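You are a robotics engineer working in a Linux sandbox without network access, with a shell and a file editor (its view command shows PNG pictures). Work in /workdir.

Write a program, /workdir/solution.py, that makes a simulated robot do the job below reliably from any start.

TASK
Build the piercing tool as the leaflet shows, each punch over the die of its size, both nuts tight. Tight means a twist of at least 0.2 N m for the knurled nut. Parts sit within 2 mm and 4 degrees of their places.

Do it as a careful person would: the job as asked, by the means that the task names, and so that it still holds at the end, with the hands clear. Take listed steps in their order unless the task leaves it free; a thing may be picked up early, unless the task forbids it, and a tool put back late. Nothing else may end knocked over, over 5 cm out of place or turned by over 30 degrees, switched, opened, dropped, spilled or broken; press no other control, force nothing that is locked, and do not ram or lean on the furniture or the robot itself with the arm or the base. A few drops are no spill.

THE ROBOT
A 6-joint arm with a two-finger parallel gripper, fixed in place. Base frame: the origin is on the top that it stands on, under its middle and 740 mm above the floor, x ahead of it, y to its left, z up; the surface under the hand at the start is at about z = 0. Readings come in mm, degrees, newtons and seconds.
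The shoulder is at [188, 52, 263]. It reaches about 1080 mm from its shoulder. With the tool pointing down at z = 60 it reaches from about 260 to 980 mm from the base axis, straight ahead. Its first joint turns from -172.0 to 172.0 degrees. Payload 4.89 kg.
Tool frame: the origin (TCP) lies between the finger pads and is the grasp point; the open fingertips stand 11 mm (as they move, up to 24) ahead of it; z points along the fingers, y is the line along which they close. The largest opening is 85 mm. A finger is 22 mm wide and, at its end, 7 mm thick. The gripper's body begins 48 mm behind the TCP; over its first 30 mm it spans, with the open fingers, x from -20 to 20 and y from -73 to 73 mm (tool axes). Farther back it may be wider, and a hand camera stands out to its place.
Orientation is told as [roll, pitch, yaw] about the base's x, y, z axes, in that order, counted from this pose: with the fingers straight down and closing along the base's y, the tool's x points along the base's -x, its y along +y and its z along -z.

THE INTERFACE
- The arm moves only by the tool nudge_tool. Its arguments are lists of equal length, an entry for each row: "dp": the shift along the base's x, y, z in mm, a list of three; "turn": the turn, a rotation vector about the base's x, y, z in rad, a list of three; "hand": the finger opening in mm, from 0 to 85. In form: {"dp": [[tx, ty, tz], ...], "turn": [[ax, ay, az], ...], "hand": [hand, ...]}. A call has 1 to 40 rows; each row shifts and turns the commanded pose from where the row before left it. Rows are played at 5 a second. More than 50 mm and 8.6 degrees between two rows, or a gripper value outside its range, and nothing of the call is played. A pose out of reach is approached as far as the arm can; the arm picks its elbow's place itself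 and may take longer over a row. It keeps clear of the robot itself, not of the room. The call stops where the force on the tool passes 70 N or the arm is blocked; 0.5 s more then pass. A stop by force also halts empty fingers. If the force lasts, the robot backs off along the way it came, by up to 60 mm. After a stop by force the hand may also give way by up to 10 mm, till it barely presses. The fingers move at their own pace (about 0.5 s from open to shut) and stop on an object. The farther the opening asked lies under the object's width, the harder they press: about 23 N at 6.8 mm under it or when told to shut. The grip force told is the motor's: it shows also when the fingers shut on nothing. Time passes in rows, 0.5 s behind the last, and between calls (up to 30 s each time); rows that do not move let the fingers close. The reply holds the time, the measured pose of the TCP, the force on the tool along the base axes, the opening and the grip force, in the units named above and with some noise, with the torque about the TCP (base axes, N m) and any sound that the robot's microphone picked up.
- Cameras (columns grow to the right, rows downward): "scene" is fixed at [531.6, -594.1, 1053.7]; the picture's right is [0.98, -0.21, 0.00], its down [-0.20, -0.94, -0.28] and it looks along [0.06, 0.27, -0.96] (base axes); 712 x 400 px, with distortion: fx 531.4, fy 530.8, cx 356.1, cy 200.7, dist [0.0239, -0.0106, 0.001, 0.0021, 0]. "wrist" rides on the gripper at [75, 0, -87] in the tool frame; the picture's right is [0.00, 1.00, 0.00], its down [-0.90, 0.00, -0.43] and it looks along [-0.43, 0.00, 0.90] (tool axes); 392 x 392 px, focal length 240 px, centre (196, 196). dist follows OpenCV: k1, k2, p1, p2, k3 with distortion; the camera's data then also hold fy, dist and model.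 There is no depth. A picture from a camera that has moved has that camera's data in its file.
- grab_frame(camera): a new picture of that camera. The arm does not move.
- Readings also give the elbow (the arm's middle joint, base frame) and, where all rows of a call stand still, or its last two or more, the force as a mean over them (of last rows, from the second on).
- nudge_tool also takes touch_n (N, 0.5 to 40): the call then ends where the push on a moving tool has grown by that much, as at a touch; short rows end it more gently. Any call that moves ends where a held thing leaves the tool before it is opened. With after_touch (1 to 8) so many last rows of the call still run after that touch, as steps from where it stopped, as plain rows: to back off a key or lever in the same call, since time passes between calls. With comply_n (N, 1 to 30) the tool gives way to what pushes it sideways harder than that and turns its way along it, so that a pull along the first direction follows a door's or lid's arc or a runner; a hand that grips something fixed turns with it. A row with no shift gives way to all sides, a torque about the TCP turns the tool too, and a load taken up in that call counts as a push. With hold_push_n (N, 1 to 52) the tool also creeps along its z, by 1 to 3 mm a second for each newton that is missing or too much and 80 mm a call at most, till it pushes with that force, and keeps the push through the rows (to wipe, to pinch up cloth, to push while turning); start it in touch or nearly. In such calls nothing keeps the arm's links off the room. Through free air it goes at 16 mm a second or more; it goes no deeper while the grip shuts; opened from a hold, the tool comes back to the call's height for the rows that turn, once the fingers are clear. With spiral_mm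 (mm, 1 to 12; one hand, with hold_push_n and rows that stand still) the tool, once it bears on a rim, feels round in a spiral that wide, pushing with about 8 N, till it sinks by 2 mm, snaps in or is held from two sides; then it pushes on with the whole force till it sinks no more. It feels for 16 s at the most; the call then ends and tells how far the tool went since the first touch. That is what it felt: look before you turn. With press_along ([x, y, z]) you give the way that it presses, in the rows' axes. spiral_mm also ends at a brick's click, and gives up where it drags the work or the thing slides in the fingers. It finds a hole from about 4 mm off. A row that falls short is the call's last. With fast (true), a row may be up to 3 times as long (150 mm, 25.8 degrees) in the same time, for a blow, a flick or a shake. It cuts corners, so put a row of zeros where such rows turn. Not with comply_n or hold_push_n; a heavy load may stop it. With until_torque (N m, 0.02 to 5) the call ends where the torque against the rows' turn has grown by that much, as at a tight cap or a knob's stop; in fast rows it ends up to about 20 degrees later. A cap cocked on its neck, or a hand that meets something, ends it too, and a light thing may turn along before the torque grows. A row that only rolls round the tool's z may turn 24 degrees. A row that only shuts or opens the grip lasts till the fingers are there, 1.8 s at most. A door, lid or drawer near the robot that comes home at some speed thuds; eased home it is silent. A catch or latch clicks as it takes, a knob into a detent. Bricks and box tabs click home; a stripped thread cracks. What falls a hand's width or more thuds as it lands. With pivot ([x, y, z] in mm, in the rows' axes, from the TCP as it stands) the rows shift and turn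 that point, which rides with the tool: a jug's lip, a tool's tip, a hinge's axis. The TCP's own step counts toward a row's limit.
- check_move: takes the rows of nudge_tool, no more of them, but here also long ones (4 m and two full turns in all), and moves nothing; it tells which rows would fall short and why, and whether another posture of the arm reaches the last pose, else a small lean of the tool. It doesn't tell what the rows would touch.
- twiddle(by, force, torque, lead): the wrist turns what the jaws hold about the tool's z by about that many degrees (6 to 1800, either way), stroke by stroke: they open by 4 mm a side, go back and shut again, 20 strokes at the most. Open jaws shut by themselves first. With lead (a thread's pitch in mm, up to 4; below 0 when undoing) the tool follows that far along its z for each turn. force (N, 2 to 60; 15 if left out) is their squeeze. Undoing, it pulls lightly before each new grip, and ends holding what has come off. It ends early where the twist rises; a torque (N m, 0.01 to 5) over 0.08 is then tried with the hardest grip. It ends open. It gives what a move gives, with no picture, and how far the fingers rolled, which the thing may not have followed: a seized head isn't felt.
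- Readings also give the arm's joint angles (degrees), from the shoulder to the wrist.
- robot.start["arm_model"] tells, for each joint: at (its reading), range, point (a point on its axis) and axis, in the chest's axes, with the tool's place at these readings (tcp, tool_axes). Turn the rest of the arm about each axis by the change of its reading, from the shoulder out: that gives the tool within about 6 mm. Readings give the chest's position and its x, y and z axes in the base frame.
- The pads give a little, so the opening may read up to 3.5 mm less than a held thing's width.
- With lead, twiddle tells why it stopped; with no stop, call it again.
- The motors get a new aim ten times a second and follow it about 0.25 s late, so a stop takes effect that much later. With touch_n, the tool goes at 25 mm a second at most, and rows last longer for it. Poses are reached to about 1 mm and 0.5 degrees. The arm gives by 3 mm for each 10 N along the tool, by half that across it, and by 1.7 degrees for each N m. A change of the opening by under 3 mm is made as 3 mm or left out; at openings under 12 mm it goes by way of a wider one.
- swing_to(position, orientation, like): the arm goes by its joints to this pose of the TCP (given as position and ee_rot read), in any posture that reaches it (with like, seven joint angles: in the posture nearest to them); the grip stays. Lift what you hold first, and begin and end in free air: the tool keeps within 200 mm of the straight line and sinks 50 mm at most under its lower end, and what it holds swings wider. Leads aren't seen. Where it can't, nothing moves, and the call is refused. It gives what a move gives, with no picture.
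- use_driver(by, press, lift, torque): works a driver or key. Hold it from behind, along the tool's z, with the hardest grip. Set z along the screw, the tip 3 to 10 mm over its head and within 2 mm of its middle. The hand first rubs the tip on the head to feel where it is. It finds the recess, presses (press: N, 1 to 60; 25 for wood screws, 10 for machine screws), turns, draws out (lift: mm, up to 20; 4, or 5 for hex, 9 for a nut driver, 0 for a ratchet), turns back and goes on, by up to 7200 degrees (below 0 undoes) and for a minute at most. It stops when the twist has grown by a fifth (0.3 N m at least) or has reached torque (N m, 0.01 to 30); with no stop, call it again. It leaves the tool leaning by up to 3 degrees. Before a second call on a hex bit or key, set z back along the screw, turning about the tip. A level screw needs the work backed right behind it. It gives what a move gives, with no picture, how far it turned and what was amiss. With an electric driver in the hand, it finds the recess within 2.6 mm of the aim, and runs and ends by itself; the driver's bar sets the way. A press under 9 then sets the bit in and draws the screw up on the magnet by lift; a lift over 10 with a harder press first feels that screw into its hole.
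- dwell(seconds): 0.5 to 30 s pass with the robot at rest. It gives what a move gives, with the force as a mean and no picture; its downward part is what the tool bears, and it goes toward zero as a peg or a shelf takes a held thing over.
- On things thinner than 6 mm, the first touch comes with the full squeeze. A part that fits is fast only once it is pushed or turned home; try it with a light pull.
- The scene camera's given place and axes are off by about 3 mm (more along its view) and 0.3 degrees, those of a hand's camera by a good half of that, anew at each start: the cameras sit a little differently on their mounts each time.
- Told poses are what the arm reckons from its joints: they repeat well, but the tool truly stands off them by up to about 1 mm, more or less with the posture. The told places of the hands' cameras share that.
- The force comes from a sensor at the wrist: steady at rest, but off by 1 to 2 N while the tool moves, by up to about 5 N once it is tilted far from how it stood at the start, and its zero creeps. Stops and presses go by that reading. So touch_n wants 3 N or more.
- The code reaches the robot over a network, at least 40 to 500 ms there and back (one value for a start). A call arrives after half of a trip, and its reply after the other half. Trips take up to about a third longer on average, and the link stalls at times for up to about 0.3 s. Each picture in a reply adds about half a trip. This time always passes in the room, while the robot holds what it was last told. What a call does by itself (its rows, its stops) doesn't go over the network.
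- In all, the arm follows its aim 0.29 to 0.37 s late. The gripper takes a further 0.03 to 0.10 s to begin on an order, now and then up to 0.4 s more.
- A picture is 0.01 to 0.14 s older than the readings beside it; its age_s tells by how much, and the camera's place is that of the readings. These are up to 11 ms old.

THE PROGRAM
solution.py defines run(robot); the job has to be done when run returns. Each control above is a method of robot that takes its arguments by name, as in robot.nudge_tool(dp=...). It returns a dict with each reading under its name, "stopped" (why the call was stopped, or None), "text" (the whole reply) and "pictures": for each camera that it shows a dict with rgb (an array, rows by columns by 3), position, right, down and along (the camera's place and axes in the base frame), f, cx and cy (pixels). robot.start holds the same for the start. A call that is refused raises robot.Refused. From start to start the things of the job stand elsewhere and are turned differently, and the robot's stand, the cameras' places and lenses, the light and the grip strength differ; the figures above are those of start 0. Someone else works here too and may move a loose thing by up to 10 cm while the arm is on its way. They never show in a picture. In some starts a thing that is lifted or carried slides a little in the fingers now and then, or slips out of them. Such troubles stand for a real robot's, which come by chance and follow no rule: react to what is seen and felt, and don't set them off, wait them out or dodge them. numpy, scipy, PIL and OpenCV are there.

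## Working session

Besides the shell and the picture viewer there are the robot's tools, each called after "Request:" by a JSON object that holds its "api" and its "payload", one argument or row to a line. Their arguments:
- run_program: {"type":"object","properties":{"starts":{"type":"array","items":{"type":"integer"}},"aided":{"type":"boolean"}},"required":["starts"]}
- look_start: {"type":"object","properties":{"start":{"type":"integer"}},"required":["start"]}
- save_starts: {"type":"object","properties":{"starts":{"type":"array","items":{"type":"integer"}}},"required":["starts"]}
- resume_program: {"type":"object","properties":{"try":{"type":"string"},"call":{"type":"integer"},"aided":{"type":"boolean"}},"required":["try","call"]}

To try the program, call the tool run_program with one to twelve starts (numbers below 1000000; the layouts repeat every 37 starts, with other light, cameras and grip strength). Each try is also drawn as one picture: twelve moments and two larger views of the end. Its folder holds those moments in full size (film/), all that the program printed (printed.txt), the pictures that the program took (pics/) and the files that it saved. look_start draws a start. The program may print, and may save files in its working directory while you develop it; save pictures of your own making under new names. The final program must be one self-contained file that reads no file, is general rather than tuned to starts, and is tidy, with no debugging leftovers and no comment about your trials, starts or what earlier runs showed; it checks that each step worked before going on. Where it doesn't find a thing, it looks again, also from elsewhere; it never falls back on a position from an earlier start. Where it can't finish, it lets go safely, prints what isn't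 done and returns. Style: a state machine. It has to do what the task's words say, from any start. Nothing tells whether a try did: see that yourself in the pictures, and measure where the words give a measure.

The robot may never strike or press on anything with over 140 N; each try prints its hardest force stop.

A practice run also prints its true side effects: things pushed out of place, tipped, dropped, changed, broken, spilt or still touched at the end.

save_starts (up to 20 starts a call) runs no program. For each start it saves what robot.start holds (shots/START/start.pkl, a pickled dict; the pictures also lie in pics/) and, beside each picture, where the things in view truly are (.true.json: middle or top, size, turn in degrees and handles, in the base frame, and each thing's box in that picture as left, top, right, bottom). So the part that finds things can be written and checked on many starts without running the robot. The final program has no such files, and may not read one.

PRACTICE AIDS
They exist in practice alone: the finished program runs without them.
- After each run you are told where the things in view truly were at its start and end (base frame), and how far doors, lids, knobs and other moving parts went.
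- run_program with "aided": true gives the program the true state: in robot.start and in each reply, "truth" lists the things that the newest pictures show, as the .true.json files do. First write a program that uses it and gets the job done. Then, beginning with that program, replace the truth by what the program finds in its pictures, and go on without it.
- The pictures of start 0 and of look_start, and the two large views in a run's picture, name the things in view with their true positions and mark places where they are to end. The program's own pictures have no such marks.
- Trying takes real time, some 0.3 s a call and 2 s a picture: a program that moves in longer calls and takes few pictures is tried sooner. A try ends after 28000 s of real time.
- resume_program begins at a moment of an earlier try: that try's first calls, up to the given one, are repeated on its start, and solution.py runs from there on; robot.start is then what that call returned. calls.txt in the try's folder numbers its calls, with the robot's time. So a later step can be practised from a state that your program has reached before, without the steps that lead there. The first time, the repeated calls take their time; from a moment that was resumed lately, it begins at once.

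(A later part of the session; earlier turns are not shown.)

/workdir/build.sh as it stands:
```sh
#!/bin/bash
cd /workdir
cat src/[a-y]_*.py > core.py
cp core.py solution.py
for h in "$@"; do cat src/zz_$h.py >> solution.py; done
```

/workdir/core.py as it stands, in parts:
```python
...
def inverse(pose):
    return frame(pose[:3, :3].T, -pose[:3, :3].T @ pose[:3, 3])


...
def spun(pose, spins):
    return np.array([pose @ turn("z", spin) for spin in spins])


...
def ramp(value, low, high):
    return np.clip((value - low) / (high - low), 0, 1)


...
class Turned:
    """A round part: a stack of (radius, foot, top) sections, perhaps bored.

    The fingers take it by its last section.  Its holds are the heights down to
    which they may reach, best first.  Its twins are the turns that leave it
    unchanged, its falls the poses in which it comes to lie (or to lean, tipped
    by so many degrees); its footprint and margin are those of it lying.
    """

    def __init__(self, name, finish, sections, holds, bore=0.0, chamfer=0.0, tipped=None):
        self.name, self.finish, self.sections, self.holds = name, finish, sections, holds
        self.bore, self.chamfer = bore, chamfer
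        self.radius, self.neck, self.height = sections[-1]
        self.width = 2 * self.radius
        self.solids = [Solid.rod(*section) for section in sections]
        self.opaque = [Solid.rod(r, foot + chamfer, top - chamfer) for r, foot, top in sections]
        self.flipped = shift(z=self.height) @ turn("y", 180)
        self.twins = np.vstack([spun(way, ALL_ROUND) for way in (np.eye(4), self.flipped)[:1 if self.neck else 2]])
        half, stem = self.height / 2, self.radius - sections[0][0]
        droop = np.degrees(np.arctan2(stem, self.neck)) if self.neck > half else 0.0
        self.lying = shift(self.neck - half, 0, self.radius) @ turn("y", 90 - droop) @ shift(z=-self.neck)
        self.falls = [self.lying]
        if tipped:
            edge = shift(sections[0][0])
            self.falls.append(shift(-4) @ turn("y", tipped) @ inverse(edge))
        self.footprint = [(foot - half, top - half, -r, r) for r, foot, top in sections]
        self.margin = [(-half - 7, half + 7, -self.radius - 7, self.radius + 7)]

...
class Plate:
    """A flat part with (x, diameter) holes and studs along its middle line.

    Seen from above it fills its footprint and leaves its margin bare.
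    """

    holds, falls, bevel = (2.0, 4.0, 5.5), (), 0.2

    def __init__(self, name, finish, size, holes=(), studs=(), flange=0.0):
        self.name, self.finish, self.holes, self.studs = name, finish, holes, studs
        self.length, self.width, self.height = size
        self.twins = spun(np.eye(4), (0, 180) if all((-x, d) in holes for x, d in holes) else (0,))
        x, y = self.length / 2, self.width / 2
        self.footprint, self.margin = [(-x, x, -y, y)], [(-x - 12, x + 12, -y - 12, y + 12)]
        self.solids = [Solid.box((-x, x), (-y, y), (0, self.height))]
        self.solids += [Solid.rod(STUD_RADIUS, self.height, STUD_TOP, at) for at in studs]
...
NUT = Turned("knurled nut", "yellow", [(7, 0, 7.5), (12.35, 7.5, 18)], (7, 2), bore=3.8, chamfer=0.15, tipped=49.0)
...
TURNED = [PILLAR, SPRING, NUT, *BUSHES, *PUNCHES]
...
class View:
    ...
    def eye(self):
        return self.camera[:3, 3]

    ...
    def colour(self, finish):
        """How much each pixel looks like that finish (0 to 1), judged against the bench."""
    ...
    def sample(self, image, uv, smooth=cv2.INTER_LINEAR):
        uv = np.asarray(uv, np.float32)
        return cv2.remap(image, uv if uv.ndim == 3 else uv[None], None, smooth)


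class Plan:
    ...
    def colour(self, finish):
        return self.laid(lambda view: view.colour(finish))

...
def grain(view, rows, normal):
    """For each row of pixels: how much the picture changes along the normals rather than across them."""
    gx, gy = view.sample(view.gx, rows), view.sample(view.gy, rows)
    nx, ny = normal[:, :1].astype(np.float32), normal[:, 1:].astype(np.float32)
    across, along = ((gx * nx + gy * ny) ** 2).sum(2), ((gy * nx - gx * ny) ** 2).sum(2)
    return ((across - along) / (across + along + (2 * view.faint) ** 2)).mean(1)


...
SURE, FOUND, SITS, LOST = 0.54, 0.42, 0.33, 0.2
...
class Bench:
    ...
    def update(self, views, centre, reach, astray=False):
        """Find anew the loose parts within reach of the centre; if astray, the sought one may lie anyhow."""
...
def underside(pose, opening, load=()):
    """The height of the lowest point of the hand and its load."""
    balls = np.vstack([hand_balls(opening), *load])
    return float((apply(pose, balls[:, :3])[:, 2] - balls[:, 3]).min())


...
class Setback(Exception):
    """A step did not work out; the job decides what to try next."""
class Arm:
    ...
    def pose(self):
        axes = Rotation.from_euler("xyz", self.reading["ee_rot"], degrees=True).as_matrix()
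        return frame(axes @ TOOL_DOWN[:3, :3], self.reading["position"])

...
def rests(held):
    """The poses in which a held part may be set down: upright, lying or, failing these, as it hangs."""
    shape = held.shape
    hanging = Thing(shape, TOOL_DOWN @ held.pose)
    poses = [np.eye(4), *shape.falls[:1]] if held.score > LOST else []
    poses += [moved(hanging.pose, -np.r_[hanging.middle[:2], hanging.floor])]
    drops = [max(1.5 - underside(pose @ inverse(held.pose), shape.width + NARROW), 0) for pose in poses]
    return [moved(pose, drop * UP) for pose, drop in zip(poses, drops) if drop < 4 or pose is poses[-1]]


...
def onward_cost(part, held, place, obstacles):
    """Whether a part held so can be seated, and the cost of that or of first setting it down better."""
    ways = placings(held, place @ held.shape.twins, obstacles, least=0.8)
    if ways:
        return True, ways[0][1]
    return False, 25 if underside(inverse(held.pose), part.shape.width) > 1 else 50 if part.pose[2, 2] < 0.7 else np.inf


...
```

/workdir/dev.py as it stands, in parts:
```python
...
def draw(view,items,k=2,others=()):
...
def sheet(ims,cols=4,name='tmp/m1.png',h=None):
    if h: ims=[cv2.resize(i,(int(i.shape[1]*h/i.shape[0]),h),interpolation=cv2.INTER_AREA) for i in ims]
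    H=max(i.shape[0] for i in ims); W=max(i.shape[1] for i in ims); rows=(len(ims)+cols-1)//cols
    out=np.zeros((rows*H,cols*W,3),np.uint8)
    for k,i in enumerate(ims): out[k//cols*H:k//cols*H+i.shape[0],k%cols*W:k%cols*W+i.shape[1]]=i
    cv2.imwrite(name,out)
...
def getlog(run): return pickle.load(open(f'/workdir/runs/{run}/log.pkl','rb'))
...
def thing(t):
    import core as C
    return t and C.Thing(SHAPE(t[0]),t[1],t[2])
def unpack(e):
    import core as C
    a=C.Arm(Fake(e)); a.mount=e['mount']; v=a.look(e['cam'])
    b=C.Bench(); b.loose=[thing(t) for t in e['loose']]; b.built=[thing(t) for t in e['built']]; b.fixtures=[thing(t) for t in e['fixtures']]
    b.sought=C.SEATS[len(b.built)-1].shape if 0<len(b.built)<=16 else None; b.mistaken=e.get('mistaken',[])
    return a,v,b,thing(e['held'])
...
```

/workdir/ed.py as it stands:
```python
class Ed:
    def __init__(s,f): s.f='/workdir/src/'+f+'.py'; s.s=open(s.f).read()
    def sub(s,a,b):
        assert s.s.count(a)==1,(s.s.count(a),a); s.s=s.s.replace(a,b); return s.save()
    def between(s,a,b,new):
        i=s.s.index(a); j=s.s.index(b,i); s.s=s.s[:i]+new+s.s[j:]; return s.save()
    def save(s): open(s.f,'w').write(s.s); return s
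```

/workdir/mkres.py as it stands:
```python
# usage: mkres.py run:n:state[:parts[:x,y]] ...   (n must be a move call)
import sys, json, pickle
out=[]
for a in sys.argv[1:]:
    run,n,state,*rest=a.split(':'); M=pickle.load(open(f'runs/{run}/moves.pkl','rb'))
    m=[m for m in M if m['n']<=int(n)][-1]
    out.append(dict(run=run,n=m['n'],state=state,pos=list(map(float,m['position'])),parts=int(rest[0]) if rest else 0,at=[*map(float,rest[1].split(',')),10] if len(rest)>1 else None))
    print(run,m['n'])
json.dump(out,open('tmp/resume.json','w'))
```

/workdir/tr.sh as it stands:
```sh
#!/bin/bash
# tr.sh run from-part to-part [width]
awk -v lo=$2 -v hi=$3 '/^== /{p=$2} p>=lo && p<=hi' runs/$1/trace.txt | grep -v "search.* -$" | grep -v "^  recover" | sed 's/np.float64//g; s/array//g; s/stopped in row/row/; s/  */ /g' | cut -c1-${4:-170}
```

Request:
{"api": "resume_program", "payload": {
  "try": "030_start37",
  "call": 324,
  "aided": true
}}

```text
start 37: the program ran to its end; ended at 1322 s after 370 calls; force stops 0; side effects: none; picture: runs/033_start37/film.png
truly, at the start (base frame, mm): guide pillar middle [750.0, -240.0, 48.0], turned 0.0 degrees; guide pillar middle [795.0, -240.0, 48.0], turned 0.0 degrees; small die bush middle [926.0, -433.0, 9.0], turned -23.0 degrees; medium die bush middle [771.0, -297.0, 9.0], turned -175.0 degrees; large die bush middle [906.0, -186.0, 9.0], turned -30.0 degrees; die plate middle [270.0, -298.0, 15.0], turned 0.0 degrees; stripper plate middle [272.0, -445.0, 15.0], turned 3.0 degrees; die spring middle [701.0, -448.0, 15.0], turned 85.0 degrees; die spring middle [606.0, -140.0, 15.0], turned -159.0 degrees; punch plate middle [270.0, -224.0, 29.0], turned 0.0 degrees; small punch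 middle [885.0, -240.0, 31.0], turned 0.0 degrees; medium punch middle [660.0, -498.0, 27.0], turned -105.0 degrees; large punch middle [816.0, -395.0, 27.0], turned -152.0 degrees; backing plate middle [503.0, -465.0, 5.0], turned -121.0 degrees; knurled nut middle [677.0, -232.0, 9.0], turned 14.0 degrees; knurled nut middle [724.0, -301.0, 9.0], turned -60.0 degrees
truly, at the end (base frame, mm): guide pillar middle [622.0, -330.0, 48.0], turned -14.0 degrees; die plate middle [550.0, -330.0, 27.0], turned 0.0 degrees; stripper plate middle [550.0, -330.0, 36.0], turned 0.0 degrees; punch plate middle [549.0, -330.0, 90.0], turned 0.0 degrees; backing plate middle [550.0, -330.0, 94.0], turned 180.0 degrees; knurled nut middle [650.0, -480.0, 9.0], turned 15.0 degrees; knurled nut middle [503.0, -330.0, 114.0], turned -75.0 degrees; tool bolster middle [550.0, -330.0, 11.0], turned 0.0 degrees
stage: stopped in row 1: the held thing left the tool; the commanded pose is now the measured one
sight: the knurled nut is not as it was
Not done: knurled nut, tightening the nuts
```

```bash
cd /workdir && for r in 031_start73 032_start51; do cut -c1-190 runs/$r/trace.txt | sed 's/np.float64//g; s/array//g; s/stopped in row/row/; s/  */ /g' | head -24; echo; done;  cut -c1-190 runs/033_start37/trace.txt | sed 's/np.float64//g; s/array//g; s/stopped in row/row/; s/  */ /g' | head -48
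```

```text
 search #239-242 -
 check #242-243 [plate 0.75 [226.3 550.7 70.9]] [bolster 0.71 [226.3 551.3 0.2]] err [ 0.3 -0.3 -0.1] tilt 0.1/0
== 11 small punch #243 t=375.2
 sight #245-246 [ 53. 250.6 4. ] 0.57 err [ 0. -0.4 -0.5] tilt 0.0/0 lean 10 cost 6.8
 check would fall short: row 2, 3, 4, 5 (row 2: the arm would meet the robot's body; short by 16.0 mm and 0.0 degrees; another posture of the arm r
 aim #249-253 held 0.38 d [ 0.1 -0.1 -0.1] 0.1 err [-0.4 0.4 -0.2] tilt 0.4/1 | [plate 0.77 [226.2 550.3 70.9]]
 #256 nudge [7] pos [245.3, 569.0, 150.3] F [1.6, -0.5, 0.7] o 12.0 g 26.1 | row 7: touch 
 #258 nudge [7] pos [244.7, 569.4, 107.1] F [0.7, -1.0, 0.3] o 12.0 g 25.9 | row 24: touch 
 insert #253-258 short -0.0
 check #261-262 [punch 0.49 [243.4 567.5 35.9]] [plate 0.75 [226.2 550.6 71. ]] err [-0.6 -0.5 -0.6] tilt 0.1/0
== 12 medium punch #262 t=409.3
 sight #264-265 [-79. 244.3 0. ] 0.65 err [ 0. -0.7 -0.5] tilt 0.0/0 lean 0 cost 5.2
 aim #268-271 held 0.51 d [-0. -0.1 -0.2] 0.0 err [ 0.1 -0.6 -0.2] tilt 0.2/0 | [plate 0.63 [226.1 550.3 71. ]]
 #274 nudge [7] pos [227.5, 552.0, 105.6] F [1.3, -0.1, 1.4] o 14.8 g 25.2 | row 23: touch 
 insert #271-274 short 0.4
 check #277-278 [punch 0.63 [227.6 551.9 35.9]] [plate 0.82 [226.1 550.3 71. ]] err [-0.4 -1.1 -0.6] tilt 0.1/0

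 search #293-296 [(([ 682.7, -248.7, 6.4]), (0.44), 'err [-0.3 0.3 0.4] tilt 86.0/86')]
 !! approach #296-296 t=449.6: the medium punch is out of reach 
 recover #296-298 
 search #298-301 [(([ 683. , -248.7, 6.4]), (0.5), 'err [0. 0.3 0.4] tilt 86.0/86')]
 #304 nudge [6] pos [682.9, -248.9, 26.8] F [1.1, 0.1, 0.1] o 66.8 g 0.0 | 
 #305 nudge [4] pos [683.1, -249.0, 20.6] F [0.7, 0.3, -0.3] o 66.8 g 0.2 | 
 #307 nudge [10] pos [662.3, -171.9, 20.9] F [0.7, 0.0, -0.2] o 53.2 g 33.1 | 
 drag #301-309 
 search #309-312 [(([ 656.2, -171.1, 6.4]), (0.45), 'err [-0.8 -0.1 0.4] tilt 86.0/86')]
 sight #314-315 [ 659.3 -144.4 4.5] 0.63 err [-0.8 0.3 0.4] tilt 86.0/86 lean 4 cost 65.4
 #324 nudge [4] pos [496.4, -434.3, 27.0] F [0.9, 0.1, 0.1] o 14.8 g 33.2 | row 20: touch 
 stage #318-327 
 sight #329-330 [ 523.2 -387.1 5. ] 0.55 err [-1.1 0. 0.8] tilt 86.0/86 lean 56 cost 34.5
 #339 nudge [4] pos [481.6, -416.9, 60.5] F [-0.4, 1.6, -0.4] o 14.8 g 32.9 | row 20: touch 
 stage #333-342 
 sight #344-345 [ 489.8 -430.2 0. ] 0.62 err [-0.2 -0.2 -0.5] tilt 0.0/0 lean 0 cost 1.7
 aim #348-351 held 0.64 d [ 0.1 -0.1 0.1] 0.1 err [ 0. -0.1 -0.3] tilt 0.4/1 | [plate 0.58 [ 549.6 -279.3 71.1]]
 #354 nudge [7] pos [547.6, -279.8, 105.6] F [1.2, 0.4, 0.5] o 14.8 g 32.8 | row 24: touch 
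 insert #351-354 short -0.0
 check #357-358 [punch 0.84 [ 547.9 -279.6 36. ]] [plate 0.79 [ 549.7 -279.3 71.1]] err [-0.1 0.4 -0.5] tilt 0.1/0

 search #324-327 [(([ 661.2, -181.2, 9. ]), (0.84), 'err [ 1.2 -0.2 -0. ] tilt 180.0/180'), (([ 724.7, -300.8, 9. ]), (0.8), 'err [0.7 0.2 0. ] tilt 0.0/
 sight #329-330 [ 725. -301.3 0. ] 0.87 err [ 1. -0.3 0. ] tilt 0.0/0 lean 0 cost 0.0
 aim #333-336 held 0.91 d [ 0. -0.2 0.1] 0.0 err [ 1.1 0.6 -0.8] tilt 0.5/0 | [plate 0.29 [ 549.1 -329.7 71. ]]
 #339 nudge [7] pos [503.5, -329.4, 136.2] F [-0.5, 0.2, 1.0] o 24.0 g 22.5 | row 9: touch 
 insert #336-339 short 0.0
 check #342-343 [nut 0.91 [ 503.9 -329.9 104.8]] [plate 0.41 [ 548.8 -329.9 71. ]] err [ 0.9 0.1 -0.2] tilt 0.0/0
== 16 knurled nut #343 t=486.4
 sight #345-346 [ 661.3 -181.1 18. ] 0.81 err [ 1.3 -0.1 -0. ] tilt 180.0/180 lean 0 cost 51.2
 #355 nudge [4] pos [650.8, -479.7, 25.7] F [-0.6, 0.5, 0.7] o 24.0 g 22.6 | row 20: touch 
 stage #349-358 
 sight #360-361 [ 650.7 -480.2 18. ] 0.83 err [ 0.7 -0.2 -0. ] tilt 180.0/180 lean 0 cost 51.1
 #370 nudge [4] pos [651.0, -479.2, 25.9] F [-0.4, 0.1, 0.6] o 24.0 g 23.0 | row 20: touch 
 stage #364-373 
 sight #375-376 [ 650.8 -479.6 18.1] 0.80 lean 0 cost 51.1
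 #381 nudge [] pos [650.8, -479.3, 58.9] F [-0.8, 0.4, -0.1] o 12.4 g 0.0 | row 1: the held thing left the tool 
 !! stage #379-381 t=581.7: row 1: the held thing left the tool; the commanded pose is now the me 
 recover #381-385 
 search #385-388 [(([ 650.2, -465.9, 9. ]), (0.76), 'err [ 0.2 0.1 -0. ] tilt 0.0/180')]
 !! sight #390-391 t=592.5: the knurled nut is not as it was 
 recover #391-393 
 sight #395-396 [ 650.9 -465.5 18. ] 0.79 err [ 0.9 0.5 -0. ] tilt 180.0/180 lean 0 cost 51.2
 #405 nudge [4] pos [650.7, -479.9, 25.7] F [-0.1, 0.1, 0.7] o 24.4 g 22.4 | row 21: touch 
 stage #399-408 
 sight #410-411 [ 650.6 -480.2 18. ] 0.81 err [ 1.6 -0.2 -0. ] tilt 180.0/180 lean 0 cost 51.1
 #420 nudge [4] pos [650.3, -480.1, 26.5] F [-1.0, 0.3, 1.3] o 24.4 g 23.2 | row 20: touch 
 stage #414-423 
 sight #425-426 [ 650.1 -480.5 18. ] 0.84 lean 0 cost 51.1
 #435 nudge [4] pos [651.0, -480.1, 26.4] F [-0.6, 0.6, 1.5] o 24.4 g 22.9 | row 20: touch 
 stage #429-438 
 sight #440-441 [ 650.6 -480.3 18. ] 0.80 err [ 0.6 -0.3 -0. ] tilt 180.0/180 lean 0 cost 51.1
 #450 nudge [4] pos [650.5, -479.8, 25.2] F [-0.7, 0.6, 0.6] o 24.4 g 22.5 | row 20: touch 
 stage #444-453 
 sight #455-456 [ 650.6 -479.9 18.1] 0.84 lean 0 cost 51.1
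 #465 nudge [4] pos [650.8, -479.7, 25.9] F [-0.2, 0.6, 0.3] o 24.4 g 22.9 | row 19: touch 
 stage #459-468 
 sight #470-471 [ 650.3 -479.8 18.1] 0.79 lean 0 cost 51.1
 #480 nudge [4] pos [651.4, -479.8, 25.7] F [-0.4, 0.8, 0.9] o 24.4 g 22.9 | row 20: touch 
 stage #474-483 
 sight #485-486 [ 651.8 -479.8 18. ] 0.83 err [ 1.8 0.2 -0. ] tilt 180.0/180 lean 0 cost 51.1
 #495 nudge [4] pos [650.9, -479.6, 25.9] F [-0.5, 0.8, 0.3] o 24.4 g 23.0 | row 20: touch 
 stage #489-498 
 sight #500-501 [ 650.9 -479.6 18.1] 0.84 err [0.9 0.4 0.1] tilt 180.0/180 lean 0 cost 51.1
 #510 nudge [4] pos [650.1, -479.6, 25.4] F [-0.4, 0.7, 0.6] o 24.4 g 22.9 | row 19: touch 
 stage #504-513 
 sight #515-516 [ 650.7 -479.8 18. ] 0.80 err [ 0.7 0.2 -0. ] tilt 180.0/180 lean 0 cost 51.1
 #525 nudge [4] pos [650.4, -479.6, 25.3] F [-0.7, 0.3, 0.2] o 24.0 g 22.9 | row 21: touch 
 stage #519-528 
 sight #530-531 [ 650.2 -480. 18.1] 0.81 lean 0 cost 51.1
```

```bash
cd /workdir && cat > tmp/e4.py <<'E'
from ed import Ed
e=Ed('a_head')
e.sub('''        self.falls = [self.lying]
''','''        self.falls = [self.lying]
        self.rests = [np.eye(4), *spun(self.lying, (0, 180))]
''')
e.sub('''    holds, falls, bevel = (2.0, 4.0, 5.5), (), 0.2
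''','''    holds, rests, bevel = (2.0, 4.0, 5.5), [np.eye(4)], 0.2
''')
e.sub('''    by so many degrees); its footprint and margin are those of it lying.
''','''    by so many degrees), its rests those in which it can be set down.  Its
    footprint and margin are those of it lying.
''')
e=Ed('e_grips')
e.sub('''    poses = [np.eye(4), *shape.falls[:1]] if held.score > LOST else []
''','''    poses = list(shape.rests) if held.score > LOST else []
''')
e.sub('''    return False, 25 if underside(inverse(held.pose), part.shape.width) > 1 else 50 if part.pose[2, 2] < 0.7 else np.inf
''','''    stands, *lies = (underside(rest @ inverse(held.pose), held.shape.width) > 1 for rest in held.shape.rests)
    up = part.pose[2, 2]
    return False, 25 if stands else 35 if any(lies) and up < -0.4 else 50 if up < 0.7 else np.inf
''')
E
./py tmp/e4.py && ./build.sh dev quick resume && ./py t_g.py 033_start37:361 | cut -c1-200 | head -10; python3 mkres.py 030_start37:324:search:2:660,-190
```

```text
361 sight [('leaflet', array([ 647.9, -106.3,    1. ])), ('holder', array([ 840.6, -239.2,   13.1])), ('rails', array([ 271.3, -335.2,    5. ])), ('knurled nut', array([ 650.5, -479.6,    9.1])), ('bo
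[ 650.5 -479.6    9.1] [-0.  0. -1.] 422 1.4291422367095947
   44.5 False [ 0.5  0.  -0.9] [ 640.  -479.6   28. ]
   44.6 False [ 0.5 -0.1 -0.9] [ 640.4 -476.9   28. ]
   44.6 False [ 0.5  0.1 -0.9] [ 640.4 -482.4   28. ]
   44.7 False [ 0.4 -0.2 -0.9] [ 641.4 -474.4   28. ]
   44.7 False [ 0.4  0.2 -0.9] [ 641.4 -484.9   28. ]
   44.8 False [ 0.3 -0.3 -0.9] [ 643.1 -472.2   28. ]
   44.9 False [ 0.3  0.3 -0.9] [ 643.1 -487.1   28. ]
   45.0 False [ 0.2  0.4 -0.9] [ 645.3 -488.8   28. ]
030_start37 324
```

Request:
{"api": "resume_program", "payload": {
  "try": "030_start37",
  "call": 324,
  "aided": true
}}

```text
start 37: the program ran to its end; ended at 511 s after 39 calls; force stops 0; side effects: none; picture: runs/034_start37/film.png
truly, at the start (base frame, mm): guide pillar middle [750.0, -240.0, 48.0], turned 0.0 degrees; guide pillar middle [795.0, -240.0, 48.0], turned 0.0 degrees; small die bush middle [926.0, -433.0, 9.0], turned -23.0 degrees; medium die bush middle [771.0, -297.0, 9.0], turned -175.0 degrees; large die bush middle [906.0, -186.0, 9.0], turned -30.0 degrees; die plate middle [270.0, -298.0, 15.0], turned 0.0 degrees; stripper plate middle [272.0, -445.0, 15.0], turned 3.0 degrees; die spring middle [701.0, -448.0, 15.0], turned 85.0 degrees; die spring middle [606.0, -140.0, 15.0], turned -159.0 degrees; punch plate middle [270.0, -224.0, 29.0], turned 0.0 degrees; small punch middle [885.0, -240.0, 31.0], turned 0.0 degrees; medium punch middle [660.0, -498.0, 27.0], turned -105.0 degrees; large punch middle [816.0, -395.0, 27.0], turned -152.0 degrees; backing plate middle [503.0, -465.0, 5.0], turned -121.0 degrees; knurled nut middle [677.0, -232.0, 9.0], turned 14.0 degrees; knurled nut middle [724.0, -301.0, 9.0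], turned -60.0 degrees
truly, at the end (base frame, mm): guide pillar middle [478.0, -330.0, 48.0], turned -31.0 degrees; guide pillar middle [622.0, -330.0, 48.0], turned -14.0 degrees; die plate middle [550.0, -330.0, 27.0], turned 0.0 degrees; stripper plate middle [550.0, -330.0, 36.0], turned 0.0 degrees; punch plate middle [549.0, -330.0, 90.0], turned 0.0 degrees; backing plate middle [550.0, -330.0, 94.0], turned 180.0 degrees; knurled nut middle [595.0, -330.0, 108.0], turned 30.0 degrees; knurled nut middle [503.0, -330.0, 114.0], turned -75.0 degrees; tool bolster middle [550.0, -330.0, 11.0], turned 0.0 degrees; piercing tool leaflet middle [648.0, -10.0, 133.0], turned -1.0 degrees
```

```bash
cd /workdir && cut -c1-190 runs/034_start37/trace.txt | sed 's/np.float64//g; s/array//g; s/stopped in row/row/; s/  */ /g' | head -48; ./py t_show.py 034_start37:346 034_start37:352 034_start37:355 034_start37:363 2>&1 | tail -5
```

```text
 search #324-327 [(([ 661. , -181.2, 9. ]), (0.81), 'err [ 1. -0.2 -0. ] tilt 0.0/180'), (([ 724.7, -300.9, 9. ]), (0.79), 'err [0.7 0.1 0. ] tilt 0.0/0
 sight #329-330 [ 724.7 -301.2 0. ] 0.89 err [ 0.7 -0.2 0. ] tilt 0.0/0 lean 0 cost 0.0
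 aim #333-336 held 0.91 d [-0.1 0. -0.2] 0.0 err [0.3 0.3 0. ] tilt 0.2/1 | [plate 0.30 [ 549.1 -329.7 71. ]]
 #339 nudge [7] pos [503.6, -330.1, 135.8] F [0.0, 0.6, 0.9] o 24.0 g 22.5 | row 9: touch 
 insert #336-339 short 0.2
 check #342-343 [nut 0.91 [ 504. -330.4 104.8]] [plate 0.33 [ 549. -330.2 71. ]] err [ 1. -0.4 -0.2] tilt 0.0/0
== 16 knurled nut #343 t=484.4
 sight #345-346 [ 658. -181.7 -0. ] 0.50 err [-2. -0.7 -0. ] tilt 0.0/180 lean 0 cost 0.0
 aim #349-352 held 0.75 d [-6. -0. 1.7] 28.5 err [-0.3 0. -2.6] tilt 28.5/179 | [plate 0.00 [ 549. -330. 71.]]
 aim #352-355 held 0.75 d [ 0.1 -0. -0.1] 0.1 err [-2.8 -0.4 -1.5] tilt 0.3/152 | [plate 0.25 [ 549.8 -330. 71. ]]
 #358 nudge [11] pos [606.7, -327.0, 132.9] F [-0.6, 3.1, 7.6] o 24.0 g 22.3 | 
 insert #355-358 short -3.4
 check #362-363 [nut 0.55 [ 595.1 -330. 104.8]] [plate 0.39 [ 549.7 -329.8 71. ]] err [0.1 0. 5.8] tilt 0.0/180
034_start37:346 sight [('knurled nut', array([ 661.2, -181.2,    9. ]), array([ 0.,  0., -1.]), '0.82')] [([660.0, -181.0, 9.0], 180, 29.0), ([503.0, -330.0, 114.0], 0, -75.0)]
034_start37:352 aim [('knurled nut', array([ 596.7, -330. ,  135.4]), array([-0.5,  0. ,  0.9]), '0.75')] [([597.0, -330.0, 138.0], 179, 14.0), ([503.0, -330.0, 114.0], 0, -75.0)]
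034_start37:355 aim [('knurled nut', array([ 595.2, -330.4,  138.5]), array([-0., -0.,  1.]), '0.75')] [([598.0, -330.0, 140.0], 152, 31.0), ([503.0, -330.0, 114.0], 0, -75.0)]
034_start37:363 check [('knurled nut', array([ 595.1, -330. ,  113.8]), array([-0.,  0.,  1.]), '0.55')] [([595.0, -330.0, 108.0], 180, 30.0), ([503.0, -330.0, 114.0], 0, -75.0)]
```

```bash
cd /workdir && cat > tmp/e5.py <<'E'
from ed import Ed
e=Ed('c_bench')
e.sub('''        if astray and self.sought in TURNED:
''','''        if self.sought is NUT:
            guesses += [(shape, pose @ shape.flipped) for shape, pose in guesses]
        if astray and self.sought in TURNED:
''')
E
./py tmp/e5.py && ./build.sh dev quick resume
```

```text
(no output)
```

Request:
{"api": "resume_program", "payload": {
  "try": "030_start37",
  "call": 324,
  "aided": true
}}

```text
start 37: the program ran to its end; ended at 637 s after 138 calls; force stops 0; side effects: none; picture: runs/035_start37/film.png
truly, at the start (base frame, mm): guide pillar middle [750.0, -240.0, 48.0], turned 0.0 degrees; guide pillar middle [795.0, -240.0, 48.0], turned 0.0 degrees; small die bush middle [926.0, -433.0, 9.0], turned -23.0 degrees; medium die bush middle [771.0, -297.0, 9.0], turned -175.0 degrees; large die bush middle [906.0, -186.0, 9.0], turned -30.0 degrees; die plate middle [270.0, -298.0, 15.0], turned 0.0 degrees; stripper plate middle [272.0, -445.0, 15.0], turned 3.0 degrees; die spring middle [701.0, -448.0, 15.0], turned 85.0 degrees; die spring middle [606.0, -140.0, 15.0], turned -159.0 degrees; punch plate middle [270.0, -224.0, 29.0], turned 0.0 degrees; small punch middle [885.0, -240.0, 31.0], turned 0.0 degrees; medium punch middle [660.0, -498.0, 27.0], turned -105.0 degrees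; large punch middle [816.0, -395.0, 27.0], turned -152.0 degrees; backing plate middle [503.0, -465.0, 5.0], turned -121.0 degrees; knurled nut middle [677.0, -232.0, 9.0], turned 14.0 degrees; knurled nut middle [724.0, -301.0, 9.0], turned -60.0 degrees
truly, at the end (base frame, mm): guide pillar middle [478.0, -330.0, 48.0], turned -31.0 degrees; guide pillar middle [622.0, -330.0, 48.0], turned -14.0 degrees; die plate middle [550.0, -330.0, 27.0], turned 0.0 degrees; stripper plate middle [550.0, -330.0, 36.0], turned 0.0 degrees; punch plate middle [549.0, -330.0, 90.0], turned 0.0 degrees; backing plate middle [550.0, -330.0, 94.0], turned 180.0 degrees; knurled nut middle [660.0, -181.0, 9.0], turned 29.0 degrees; knurled nut middle [503.0, -330.0, 114.0], turned -76.0 degrees; piercing tool leaflet middle [648.0, -10.0, 133.0], turned -1.0 degrees; tool bolster middle [550.0, -330.0, 11.0], turned 0.0 degrees
sight: the knurled nut is not as it was
sight: the knurled nut is not as it was
sight: the knurled nut is not as it was
sight: the knurled nut is not as it was
sight: the knurled nut is not as it was
sight: the knurled nut is not as it was
sight: the knurled nut is not as it was
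sight: the knurled nut is not as it was
sight: the knurled nut is not as it was
sight: the knurled nut is not as it was
sight: the knurled nut is not as it was
sight: the knurled nut is not as it was
sight: the knurled nut is not as it was
sight: the knurled nut is not as it was
sight: the knurled nut is not as it was
sight: the knurled nut is not as it was
sight: the knurled nut is not as it was
sight: the knurled nut is not as it was
sight: the knurled nut is not as it was
sight: the knurled nut is not as it was
sight: the knurled nut is not as it was
sight: the knurled nut is not as it was
sight: the knurled nut is not as it was
sight: the knurled nut is not as it was
Not done: knurled nut, tightening the nuts
```

```bash
cd /workdir && cut -c1-190 runs/035_start37/trace.txt | sed 's/np.float64//g; s/array//g; s/stopped in row/row/; s/  */ /g' | head -16; cat > t_flip4.py <<'E'
from dev import *; import core as C, sys
np.set_printoptions(precision=1,suppress=True,linewidth=200)
ims=[]
for e in [e for e in getlog('035_start37') if e['tag']=='sight'][1:5]:
    arm,v,b,h=unpack(e); p=thing(e['part']); print(e['n'],p.middle,p.pose[:3,2],round(p.score,2),arm.pose[:3,3],arm.pose[:3,2].round(2),[(t.middle,t.pose[:3,2]) for t in b.loose])
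    b.update([v],p.middle,60,True); print('   ',[(t.middle,t.pose[:3,2].round(2),round(t.score,2)) for t in b.loose])
    ims.append(cv2.resize(draw(v,[(t.shape,t.pose) for t in b.loose],2),(500,500)))
sheet(ims,4)
E
./py t_flip4.py
```

```text
 search #324-327 [(([ 661. , -181.1, 9. ]), (0.81), 'err [ 1. -0.1 -0. ] tilt 0.0/180'), (([ 724.7, -300.7, 9. ]), (0.78), 'err [0.7 0.3 0. ] tilt 0.0/0
 sight #329-330 [ 725. -301.2 0. ] 0.88 err [ 1. -0.2 0. ] tilt 0.0/0 lean 0 cost 0.0
 aim #333-336 held 0.93 d [-0. -0.1 0.1] 0.2 err [ 1.3 -0.1 -0.5] tilt 0.1/0 | [plate 0.29 [ 549.2 -329.9 71. ]]
 #339 nudge [7] pos [504.2, -329.7, 136.0] F [-0.1, 0.1, 0.5] o 24.0 g 22.9 | row 9: touch 
 insert #336-339 short 0.0
 check #342-343 [nut 0.90 [ 504. -330. 104.8]] [plate 0.40 [ 548.9 -330. 71. ]] err [ 1. 0. -0.2] tilt 0.0/0
== 16 knurled nut #343 t=484.3
 !! sight #345-346 t=487.1: the knurled nut is not as it was 
 recover #346-348 
 !! sight #350-351 t=493.4: the knurled nut is not as it was 
 recover #351-353 
 !! sight #355-356 t=499.0: the knurled nut is not as it was 
 recover #356-358 
 !! sight #360-361 t=506.2: the knurled nut is not as it was 
 recover #361-363 
 !! sight #365-366 t=512.0: the knurled nut is not as it was 
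346 [ 661.  -181.1    9. ] [0. 0. 1.] 0.81 [ 661.5 -181.2   88.4] [-0.  0. -1.] [(array([ 661. , -181.1,    9. ]), array([0., 0., 1.]))]
    [(array([ 661.2, -181.1,    9. ]), array([-0.,  0., -1.]), np.float64(0.85))]
351 [ 661.2 -181.1    9. ] [-0. -0. -1.] 0.85 [ 651.3 -183.6   91.5] [ 0.5  0.1 -0.9] [(array([ 661.2, -181.1,    9. ]), array([-0., -0., -1.]))]
    [(array([ 655.3, -182.7,    9. ]), array([-0., -0.,  1.]), np.float64(0.47))]
356 [ 655.3 -182.7    9. ] [-0. -0.  1.] 0.47 [ 654.8 -182.5   88.6] [ 0.  0. -1.] [(array([ 655.3, -182.7,    9. ]), array([-0., -0.,  1.]))]
    [(array([ 661.3, -181.3,    9. ]), array([ 0.,  0., -1.]), np.float64(0.86))]
361 [ 661.3 -181.3    9. ] [ 0.  0. -1.] 0.86 [ 651.8 -184.3   91.5] [ 0.5  0.1 -0.9] [(array([ 661.3, -181.3,    9. ]), array([ 0.,  0., -1.]))]
    [(array([ 655.3, -182.8,    9. ]), array([-0., -0.,  1.]), np.float64(0.45))]
```

View /workdir/tmp/m1.png

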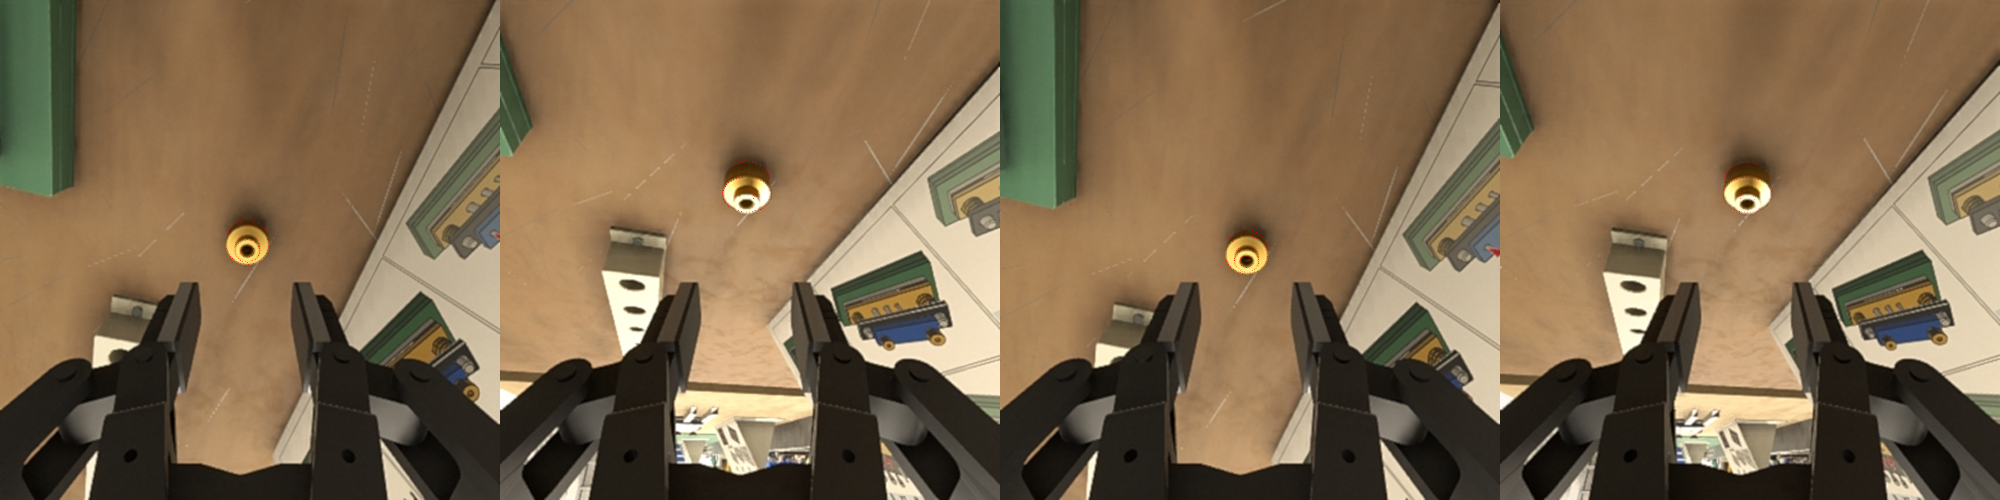

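```bash
cd /workdir && cat > tmp/e6.py <<'E'
from ed import Ed
e=Ed('b_vision')
e.sub('''    return float(view.sample(view.colour(shape.finish), uv).mean()), float(grain(view, uv[None], normal)[0])
''','''    glare = ramp(view.sample(view.rgb, uv)[..., :2].min(2), 235, 250)
    finish = np.maximum(view.sample(view.colour(shape.finish), uv), 0.4 * glare)
    return float(finish.mean()), float(grain(view, uv[None], normal)[0])
''')
e=Ed('f_job')
e.sub('''        raise Setback(f"the {shape.name} is not as it was")''','''        self.tried.append(grip.tool)
        raise Setback(f"the {shape.name} is not as it was")''')
E
./py tmp/e6.py && ./build.sh dev quick resume && ./py t_flip4.py; cat t_reg.py t_reg2.py; ls tmp/*.pkl
```

```text
346 [ 661.  -181.1    9. ] [0. 0. 1.] 0.81 [ 661.5 -181.2   88.4] [-0.  0. -1.] [(array([ 661. , -181.1,    9. ]), array([0., 0., 1.]))]
    [(array([ 661.2, -181.1,    9. ]), array([-0.,  0., -1.]), np.float64(0.85))]
351 [ 661.2 -181.1    9. ] [-0. -0. -1.] 0.85 [ 651.3 -183.6   91.5] [ 0.5  0.1 -0.9] [(array([ 661.2, -181.1,    9. ]), array([-0., -0., -1.]))]
    [(array([ 661.6, -181.2,    9. ]), array([-0., -0., -1.]), np.float64(0.8))]
356 [ 655.3 -182.7    9. ] [-0. -0.  1.] 0.47 [ 654.8 -182.5   88.6] [ 0.  0. -1.] [(array([ 655.3, -182.7,    9. ]), array([-0., -0.,  1.]))]
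    [(array([ 661.3, -181.3,    9. ]), array([ 0.,  0., -1.]), np.float64(0.86))]
361 [ 661.3 -181.3    9. ] [ 0.  0. -1.] 0.86 [ 651.8 -184.3   91.5] [ 0.5  0.1 -0.9] [(array([ 661.3, -181.3,    9. ]), array([ 0.,  0., -1.]))]
    [(array([ 661.6, -181.3,    9. ]), array([ 0., -0., -1.]), np.float64(0.78))]
# perception regression over logged sight/search pictures; writes tmp/reg_<tag>.pkl
from dev import *; import core as C, sys, multiprocessing as mp
cv2.setNumThreads(1)
def one(run):
    out=[]; L=getlog(run); known={}
    for e in L:
        if e['tag'] not in('sight','search') or not e['truth'] or len(e['built'])>16: continue
        a,v,b,h=unpack(e); sh=b.sought; b.mistaken=[]
        c=thing(e['part']).middle if e['tag']=='sight' else v.along_sight(v.eye+v.camera[:3,:3]@C.apply(C.turn('x',14),(0,0,1)),10)
        if e['tag']=='search' and e['n']%9>2: continue
        old=list(b.loose); reach=60 if e['tag']=='sight' else 140
        seen=[]; acc=b.accept
        def spy(things,views): seen.extend(things); acc(things,views)
        b.accept=spy; b.update([v],c,reach,True)
        new=[x for x in b.loose if x not in old]
        def mid(x): return C.apply(x.pose,(0,0,(C.STUD_TOP if x.shape is C.PUNCH_PLATE else x.shape.height)/2))
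        def match(x): return [t for t in e['truth'] if t['name']==x.shape.name and np.linalg.norm(mid(x)-t['centre'])<6]
        for x in new:
            near=[t['name'] for t in e['truth'] if np.hypot(*(mid(x)-t['centre'])[:2])<20]
            out.append(dict(run=run,n=e['n'],tag=e['tag'],kind='ok' if match(x) else 'wrong' if near else 'ghost',name=x.shape.name,sought=x.shape is sh,score=x.score,tilt=C.angle(x.pose[:3,2],C.UP),z=x.middle[2],near=near))
        for t in e['truth']:
            p=np.array(t['centre'],float)
            if t['name']==sh.name and np.hypot(*(p-c)[:2])<reach-15 and v.sees(p[None])[0] and not any(np.linalg.norm(p-mid(x))<6 for x in b.loose+b.built):
                cs=[x.score for x in seen if x.shape is sh and np.linalg.norm(mid(x)-p)<6]
                out.append(dict(run=run,n=e['n'],tag=e['tag'],kind='miss',name=sh.name,sought=True,score=max(cs,default=0),tilt=t['tilt'],z=p[2],near=[]))
    return out
if __name__=='__main__':
    runs=sorted(os.path.basename(d) for p in sys.argv[2:] for d in glob.glob(f'runs/{p}*') if os.path.exists(d+'/log.pkl'))
    with mp.Pool() as p: R=sum(p.map(one,runs,1),[])
    pickle.dump(R,open(f'tmp/reg_{sys.argv[1]}.pkl','wb'))
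    import collections; print(sorted(collections.Counter((r['tag'],r['kind'],r['sought']) for r in R).items()))
import pickle,sys
R=pickle.load(open(f'/workdir/tmp/reg_{sys.argv[1]}.pkl','rb'))
for r in R:
    if r['kind']!='ok': print(r['run'][:3]+r['run'][9:].rjust(3),r['n'],r['tag'][:3],r['kind'],r['name'].replace(' die',''),'*'*r['sought'],f"{r['score']:.2f} t{r['tilt']:.0f} z{r['z']:.0f}",*[n.replace(' die','') for n in r['near'] if n!=r['name']][:2])
print('lying steel ok',[(r['tag'][:2],r['name'].split()[-1][:2],round(float(r['score']),2)) for r in R if r['kind']=='ok' and r['tilt']>60 and r['tilt']<120 and any(k in r['name'] for k in('bush','punch','pillar'))])
tmp/leaf.pkl
tmp/lfviews.pkl
tmp/mount0.pkl
tmp/mount1.pkl
tmp/nuts.pkl
tmp/reg_a.pkl
tmp/reg_b.pkl
```

Request:
{"api": "resume_program", "payload": {
  "try": "030_start37",
  "call": 324,
  "aided": true
}}

```text
start 37: the program ran to its end; ended at 583 s after 78 calls; force stops 0; side effects: none; picture: runs/036_start37/film.png
truly, at the start (base frame, mm): guide pillar middle [750.0, -240.0, 48.0], turned 0.0 degrees; guide pillar middle [795.0, -240.0, 48.0], turned 0.0 degrees; small die bush middle [926.0, -433.0, 9.0], turned -23.0 degrees; medium die bush middle [771.0, -297.0, 9.0], turned -175.0 degrees; large die bush middle [906.0, -186.0, 9.0], turned -30.0 degrees; die plate middle [270.0, -298.0, 15.0], turned 0.0 degrees; stripper plate middle [272.0, -445.0, 15.0], turned 3.0 degrees; die spring middle [701.0, -448.0, 15.0], turned 85.0 degrees; die spring middle [606.0, -140.0, 15.0], turned -159.0 degrees; punch plate middle [270.0, -224.0, 29.0], turned 0.0 degrees; small punch middle [885.0, -240.0, 31.0], turned 0.0 degrees; medium punch middle [660.0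, -498.0, 27.0], turned -105.0 degrees; large punch middle [816.0, -395.0, 27.0], turned -152.0 degrees; backing plate middle [503.0, -465.0, 5.0], turned -121.0 degrees; knurled nut middle [677.0, -232.0, 9.0], turned 14.0 degrees; knurled nut middle [724.0, -301.0, 9.0], turned -60.0 degrees
truly, at the end (base frame, mm): guide pillar middle [478.0, -330.0, 48.0], turned -31.0 degrees; guide pillar middle [622.0, -330.0, 48.0], turned -14.0 degrees; die plate middle [550.0, -330.0, 27.0], turned 0.0 degrees; stripper plate middle [550.0, -330.0, 36.0], turned 0.0 degrees; punch plate middle [549.0, -330.0, 90.0], turned 0.0 degrees; backing plate middle [550.0, -330.0, 94.0], turned 180.0 degrees; knurled nut middle [595.0, -330.0, 114.0], turned 90.0 degrees; knurled nut middle [503.0, -330.0, 114.0], turned -75.0 degrees; tool bolster middle [550.0, -330.0, 11.0], turned 0.0 degrees; piercing tool leaflet middle [648.0, -10.0, 133.0], turned -1.0 degrees
sight: the knurled nut is not as it was
insert: the knurled nut does not go home
```

```bash
cd /workdir && cut -c1-190 runs/036_start37/trace.txt | sed 's/np.float64//g; s/array//g; s/stopped in row/row/; s/  */ /g' | sed -n 7,40p; echo; ./tr.sh 030_start69 10 10 200| head -50
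```

```text
== 16 knurled nut #343 t=484.7
 !! sight #345-346 t=487.3: the knurled nut is not as it was 
 recover #346-348 
 sight #350-351 [ 661.6 -181.2 18. ] 0.93 err [ 1.6 -0.2 -0. ] tilt 180.0/180 lean 30 cost 44.7
 #360 nudge [4] pos [460.3, -496.6, 22.9] F [-2.9, -0.5, 1.7] o 24.0 g 22.2 | row 20: touch 
 stage #354-363 
 sight #365-366 [ 454.6 -487.9 12.4] 0.65 err [ 0.1 -0.1 0.4] tilt 90.0/90 lean 45 cost 9.9
 aim #369-372 held 0.89 d [3.5 0. 3.3] 15.1 err [-1.2 1.6 1.2] tilt 15.0/2 | [plate 0.37 [ 549.9 -329.6 71. ]]
 aim #372-375 held 0.77 d [-0.1 0. -0. ] 0.1 err [-1.1 1.7 0.4] tilt 0.3/13 | [plate 0.45 [ 549.8 -329.8 71. ]]
 #378 nudge [11] pos [603.1, -337.5, 144.8] F [-2.3, 0.1, 0.9] o 24.0 g 22.2 | row 7: touch 
 #380 nudge [7] pos [604.9, -336.7, 145.0] F [-1.7, 0.1, 0.9] o 24.0 g 22.9 | row 7: touch 
 #382 nudge [7] pos [601.8, -337.4, 144.6] F [-1.2, 0.0, 0.9] o 24.0 g 22.7 | row 8: touch 
 #384 nudge [7] pos [603.2, -335.6, 144.5] F [-1.4, 0.2, 0.9] o 24.0 g 22.9 | row 8: touch 
 #386 nudge [7] pos [602.9, -338.7, 145.1] F [-1.8, -0.3, 0.6] o 24.0 g 22.7 | row 7: touch 
 !! insert #375-386 t=561.7: the knurled nut does not go home 
 recover #386-388 
 aim #388-391 held 0.77 d [-0.1 0. -0.1] 0.1 err [-0.4 1.2 0.1] tilt 0.3/13 | [plate 0.35 [ 549.9 -329.9 71. ]]
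 #394 nudge [15] pos [603.4, -337.8, 142.3] F [-1.0, -0.1, -0.9] o 24.0 g 23.0 | row 11: touch 
 #396 nudge [7] pos [604.4, -338.6, 141.6] F [-1.1, -0.2, 0.4] o 24.0 g 22.3 | row 8: touch 
 #398 nudge [7] pos [602.3, -335.8, 137.3] F [-0.8, 0.0, 0.5] o 24.0 g 22.7 | row 11: touch 
 insert #391-398 short -1.8
 check #401-402 [nut 0.89 [ 595.5 -329.2 104.8]] [plate 0.40 [ 549.7 -329.6 71. ]] err [ 0.5 0.8 -0.2] tilt 0.0/0

== 10 punch plate #234 t=410.7
 sight #236-237 [ 225.1 -829.1 10.2] 0.75 err [1.2 1. 0.2] tilt 0.3/0 lean 0 cost 0.3
 #242 nudge [] pos [364.1, -620.9, 141.1] F [0.2, 0.0, -0.4] o 34.3 g 0.2 | row 10: the held thing left the tool 
 !! aim #240-242 t=427.7: row 10: the held thing left the tool; the commanded pose is now the m 
 search #249-252 [(([ 310.6, -674.8, 12.7]), (0.37), 'err [-25.3 20.7 -38.3] tilt 30.4/32')]
 !! approach #252-252 t=439.8: the punch plate is out of reach 
 search #254-257 [(([ 349.5, -674.4, 15.6]), (0.39), 'err [ 8.6 17.4 -33.4] tilt 5.0/32')]
 !! sight #259-260 t=452.1: the punch plate is not as it was 
 search #262-265 [(([ 321.6, -663.7, 15.3]), (0.46), 'err [-15.2 30.1 -34.9] tilt 23.4/32')]
 !! approach #265-265 t=459.0: the punch plate is out of reach 
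 search #267-270 [(([ 346., -680., 24.]), (0.42), 'err [ 2.8 8.3 -25.3] tilt 11.2/32')]
 !! sight #272-273 t=471.8: the punch plate is not as it was 
 !! sight #277-278 t=478.1: the punch plate is not as it was 
 sight #282-283 [ 346.1 -685.5 17.2] 0.38 err [ 3.7 3.8 -27.9] tilt 5.4/32 lean 5 cost 3.0
 aim #287-291 held 0.10 d [0. 0. 0.2] 0.0 err [ 0.2 -2.3 -27.9] tilt 0.3/29 | [bolster 0.10 [ 330.5 -548.9 0.4]]
 aim #291-294 held 0.10 d [0. 0. 0.1] 0.0 err [ 0.5 -3. -27.6] tilt 0.4/29 | [bolster 0.10 [ 330.5 -548.8 0.4]]
 aim #294-297 held 0.09 d [ 0. -0. 0.1] 0.0 err [ 0. -3. -28.4] tilt 0.2/29 | [bolster 0.09 [ 330.4 -548.7 0.4]]
 aim #297-297 
 #303 nudge [4] pos [480.4, -388.3, 38.5] F [-0.3, 0.3, -5.2] o 45.6 g 32.5 | row 11: touch 
 stage #297-306 
 !! sight #308-309 t=537.2: the punch plate is not as it was 
 sight #314-315 [ 476.6 -402.8 0.7] 0.77 err [-0.6 -0.7 0.7] tilt 0.7/0 lean 1 cost 1.2
 aim #318-321 held 0.67 d [-0. 0.2 0.5] 0.5 err [ 0.3 1.4 -0.1] tilt 0.5/1 | [bolster 0.42 [ 330.9 -549.1 0.4]]
 #324 nudge [7] pos [331.2, -549.0, 96.2] F [0.1, -0.4, -2.7] o 46.1 g 33.1 | row 17: touch 
 insert #321-324 short 0.1
 check #327-328 [plate 0.77 [ 331.4 -548.9 71.1]] [bolster 0.80 [ 330.8 -549.2 0.4]] err [0.4 1.2 0.1] tilt 0.1/0
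```

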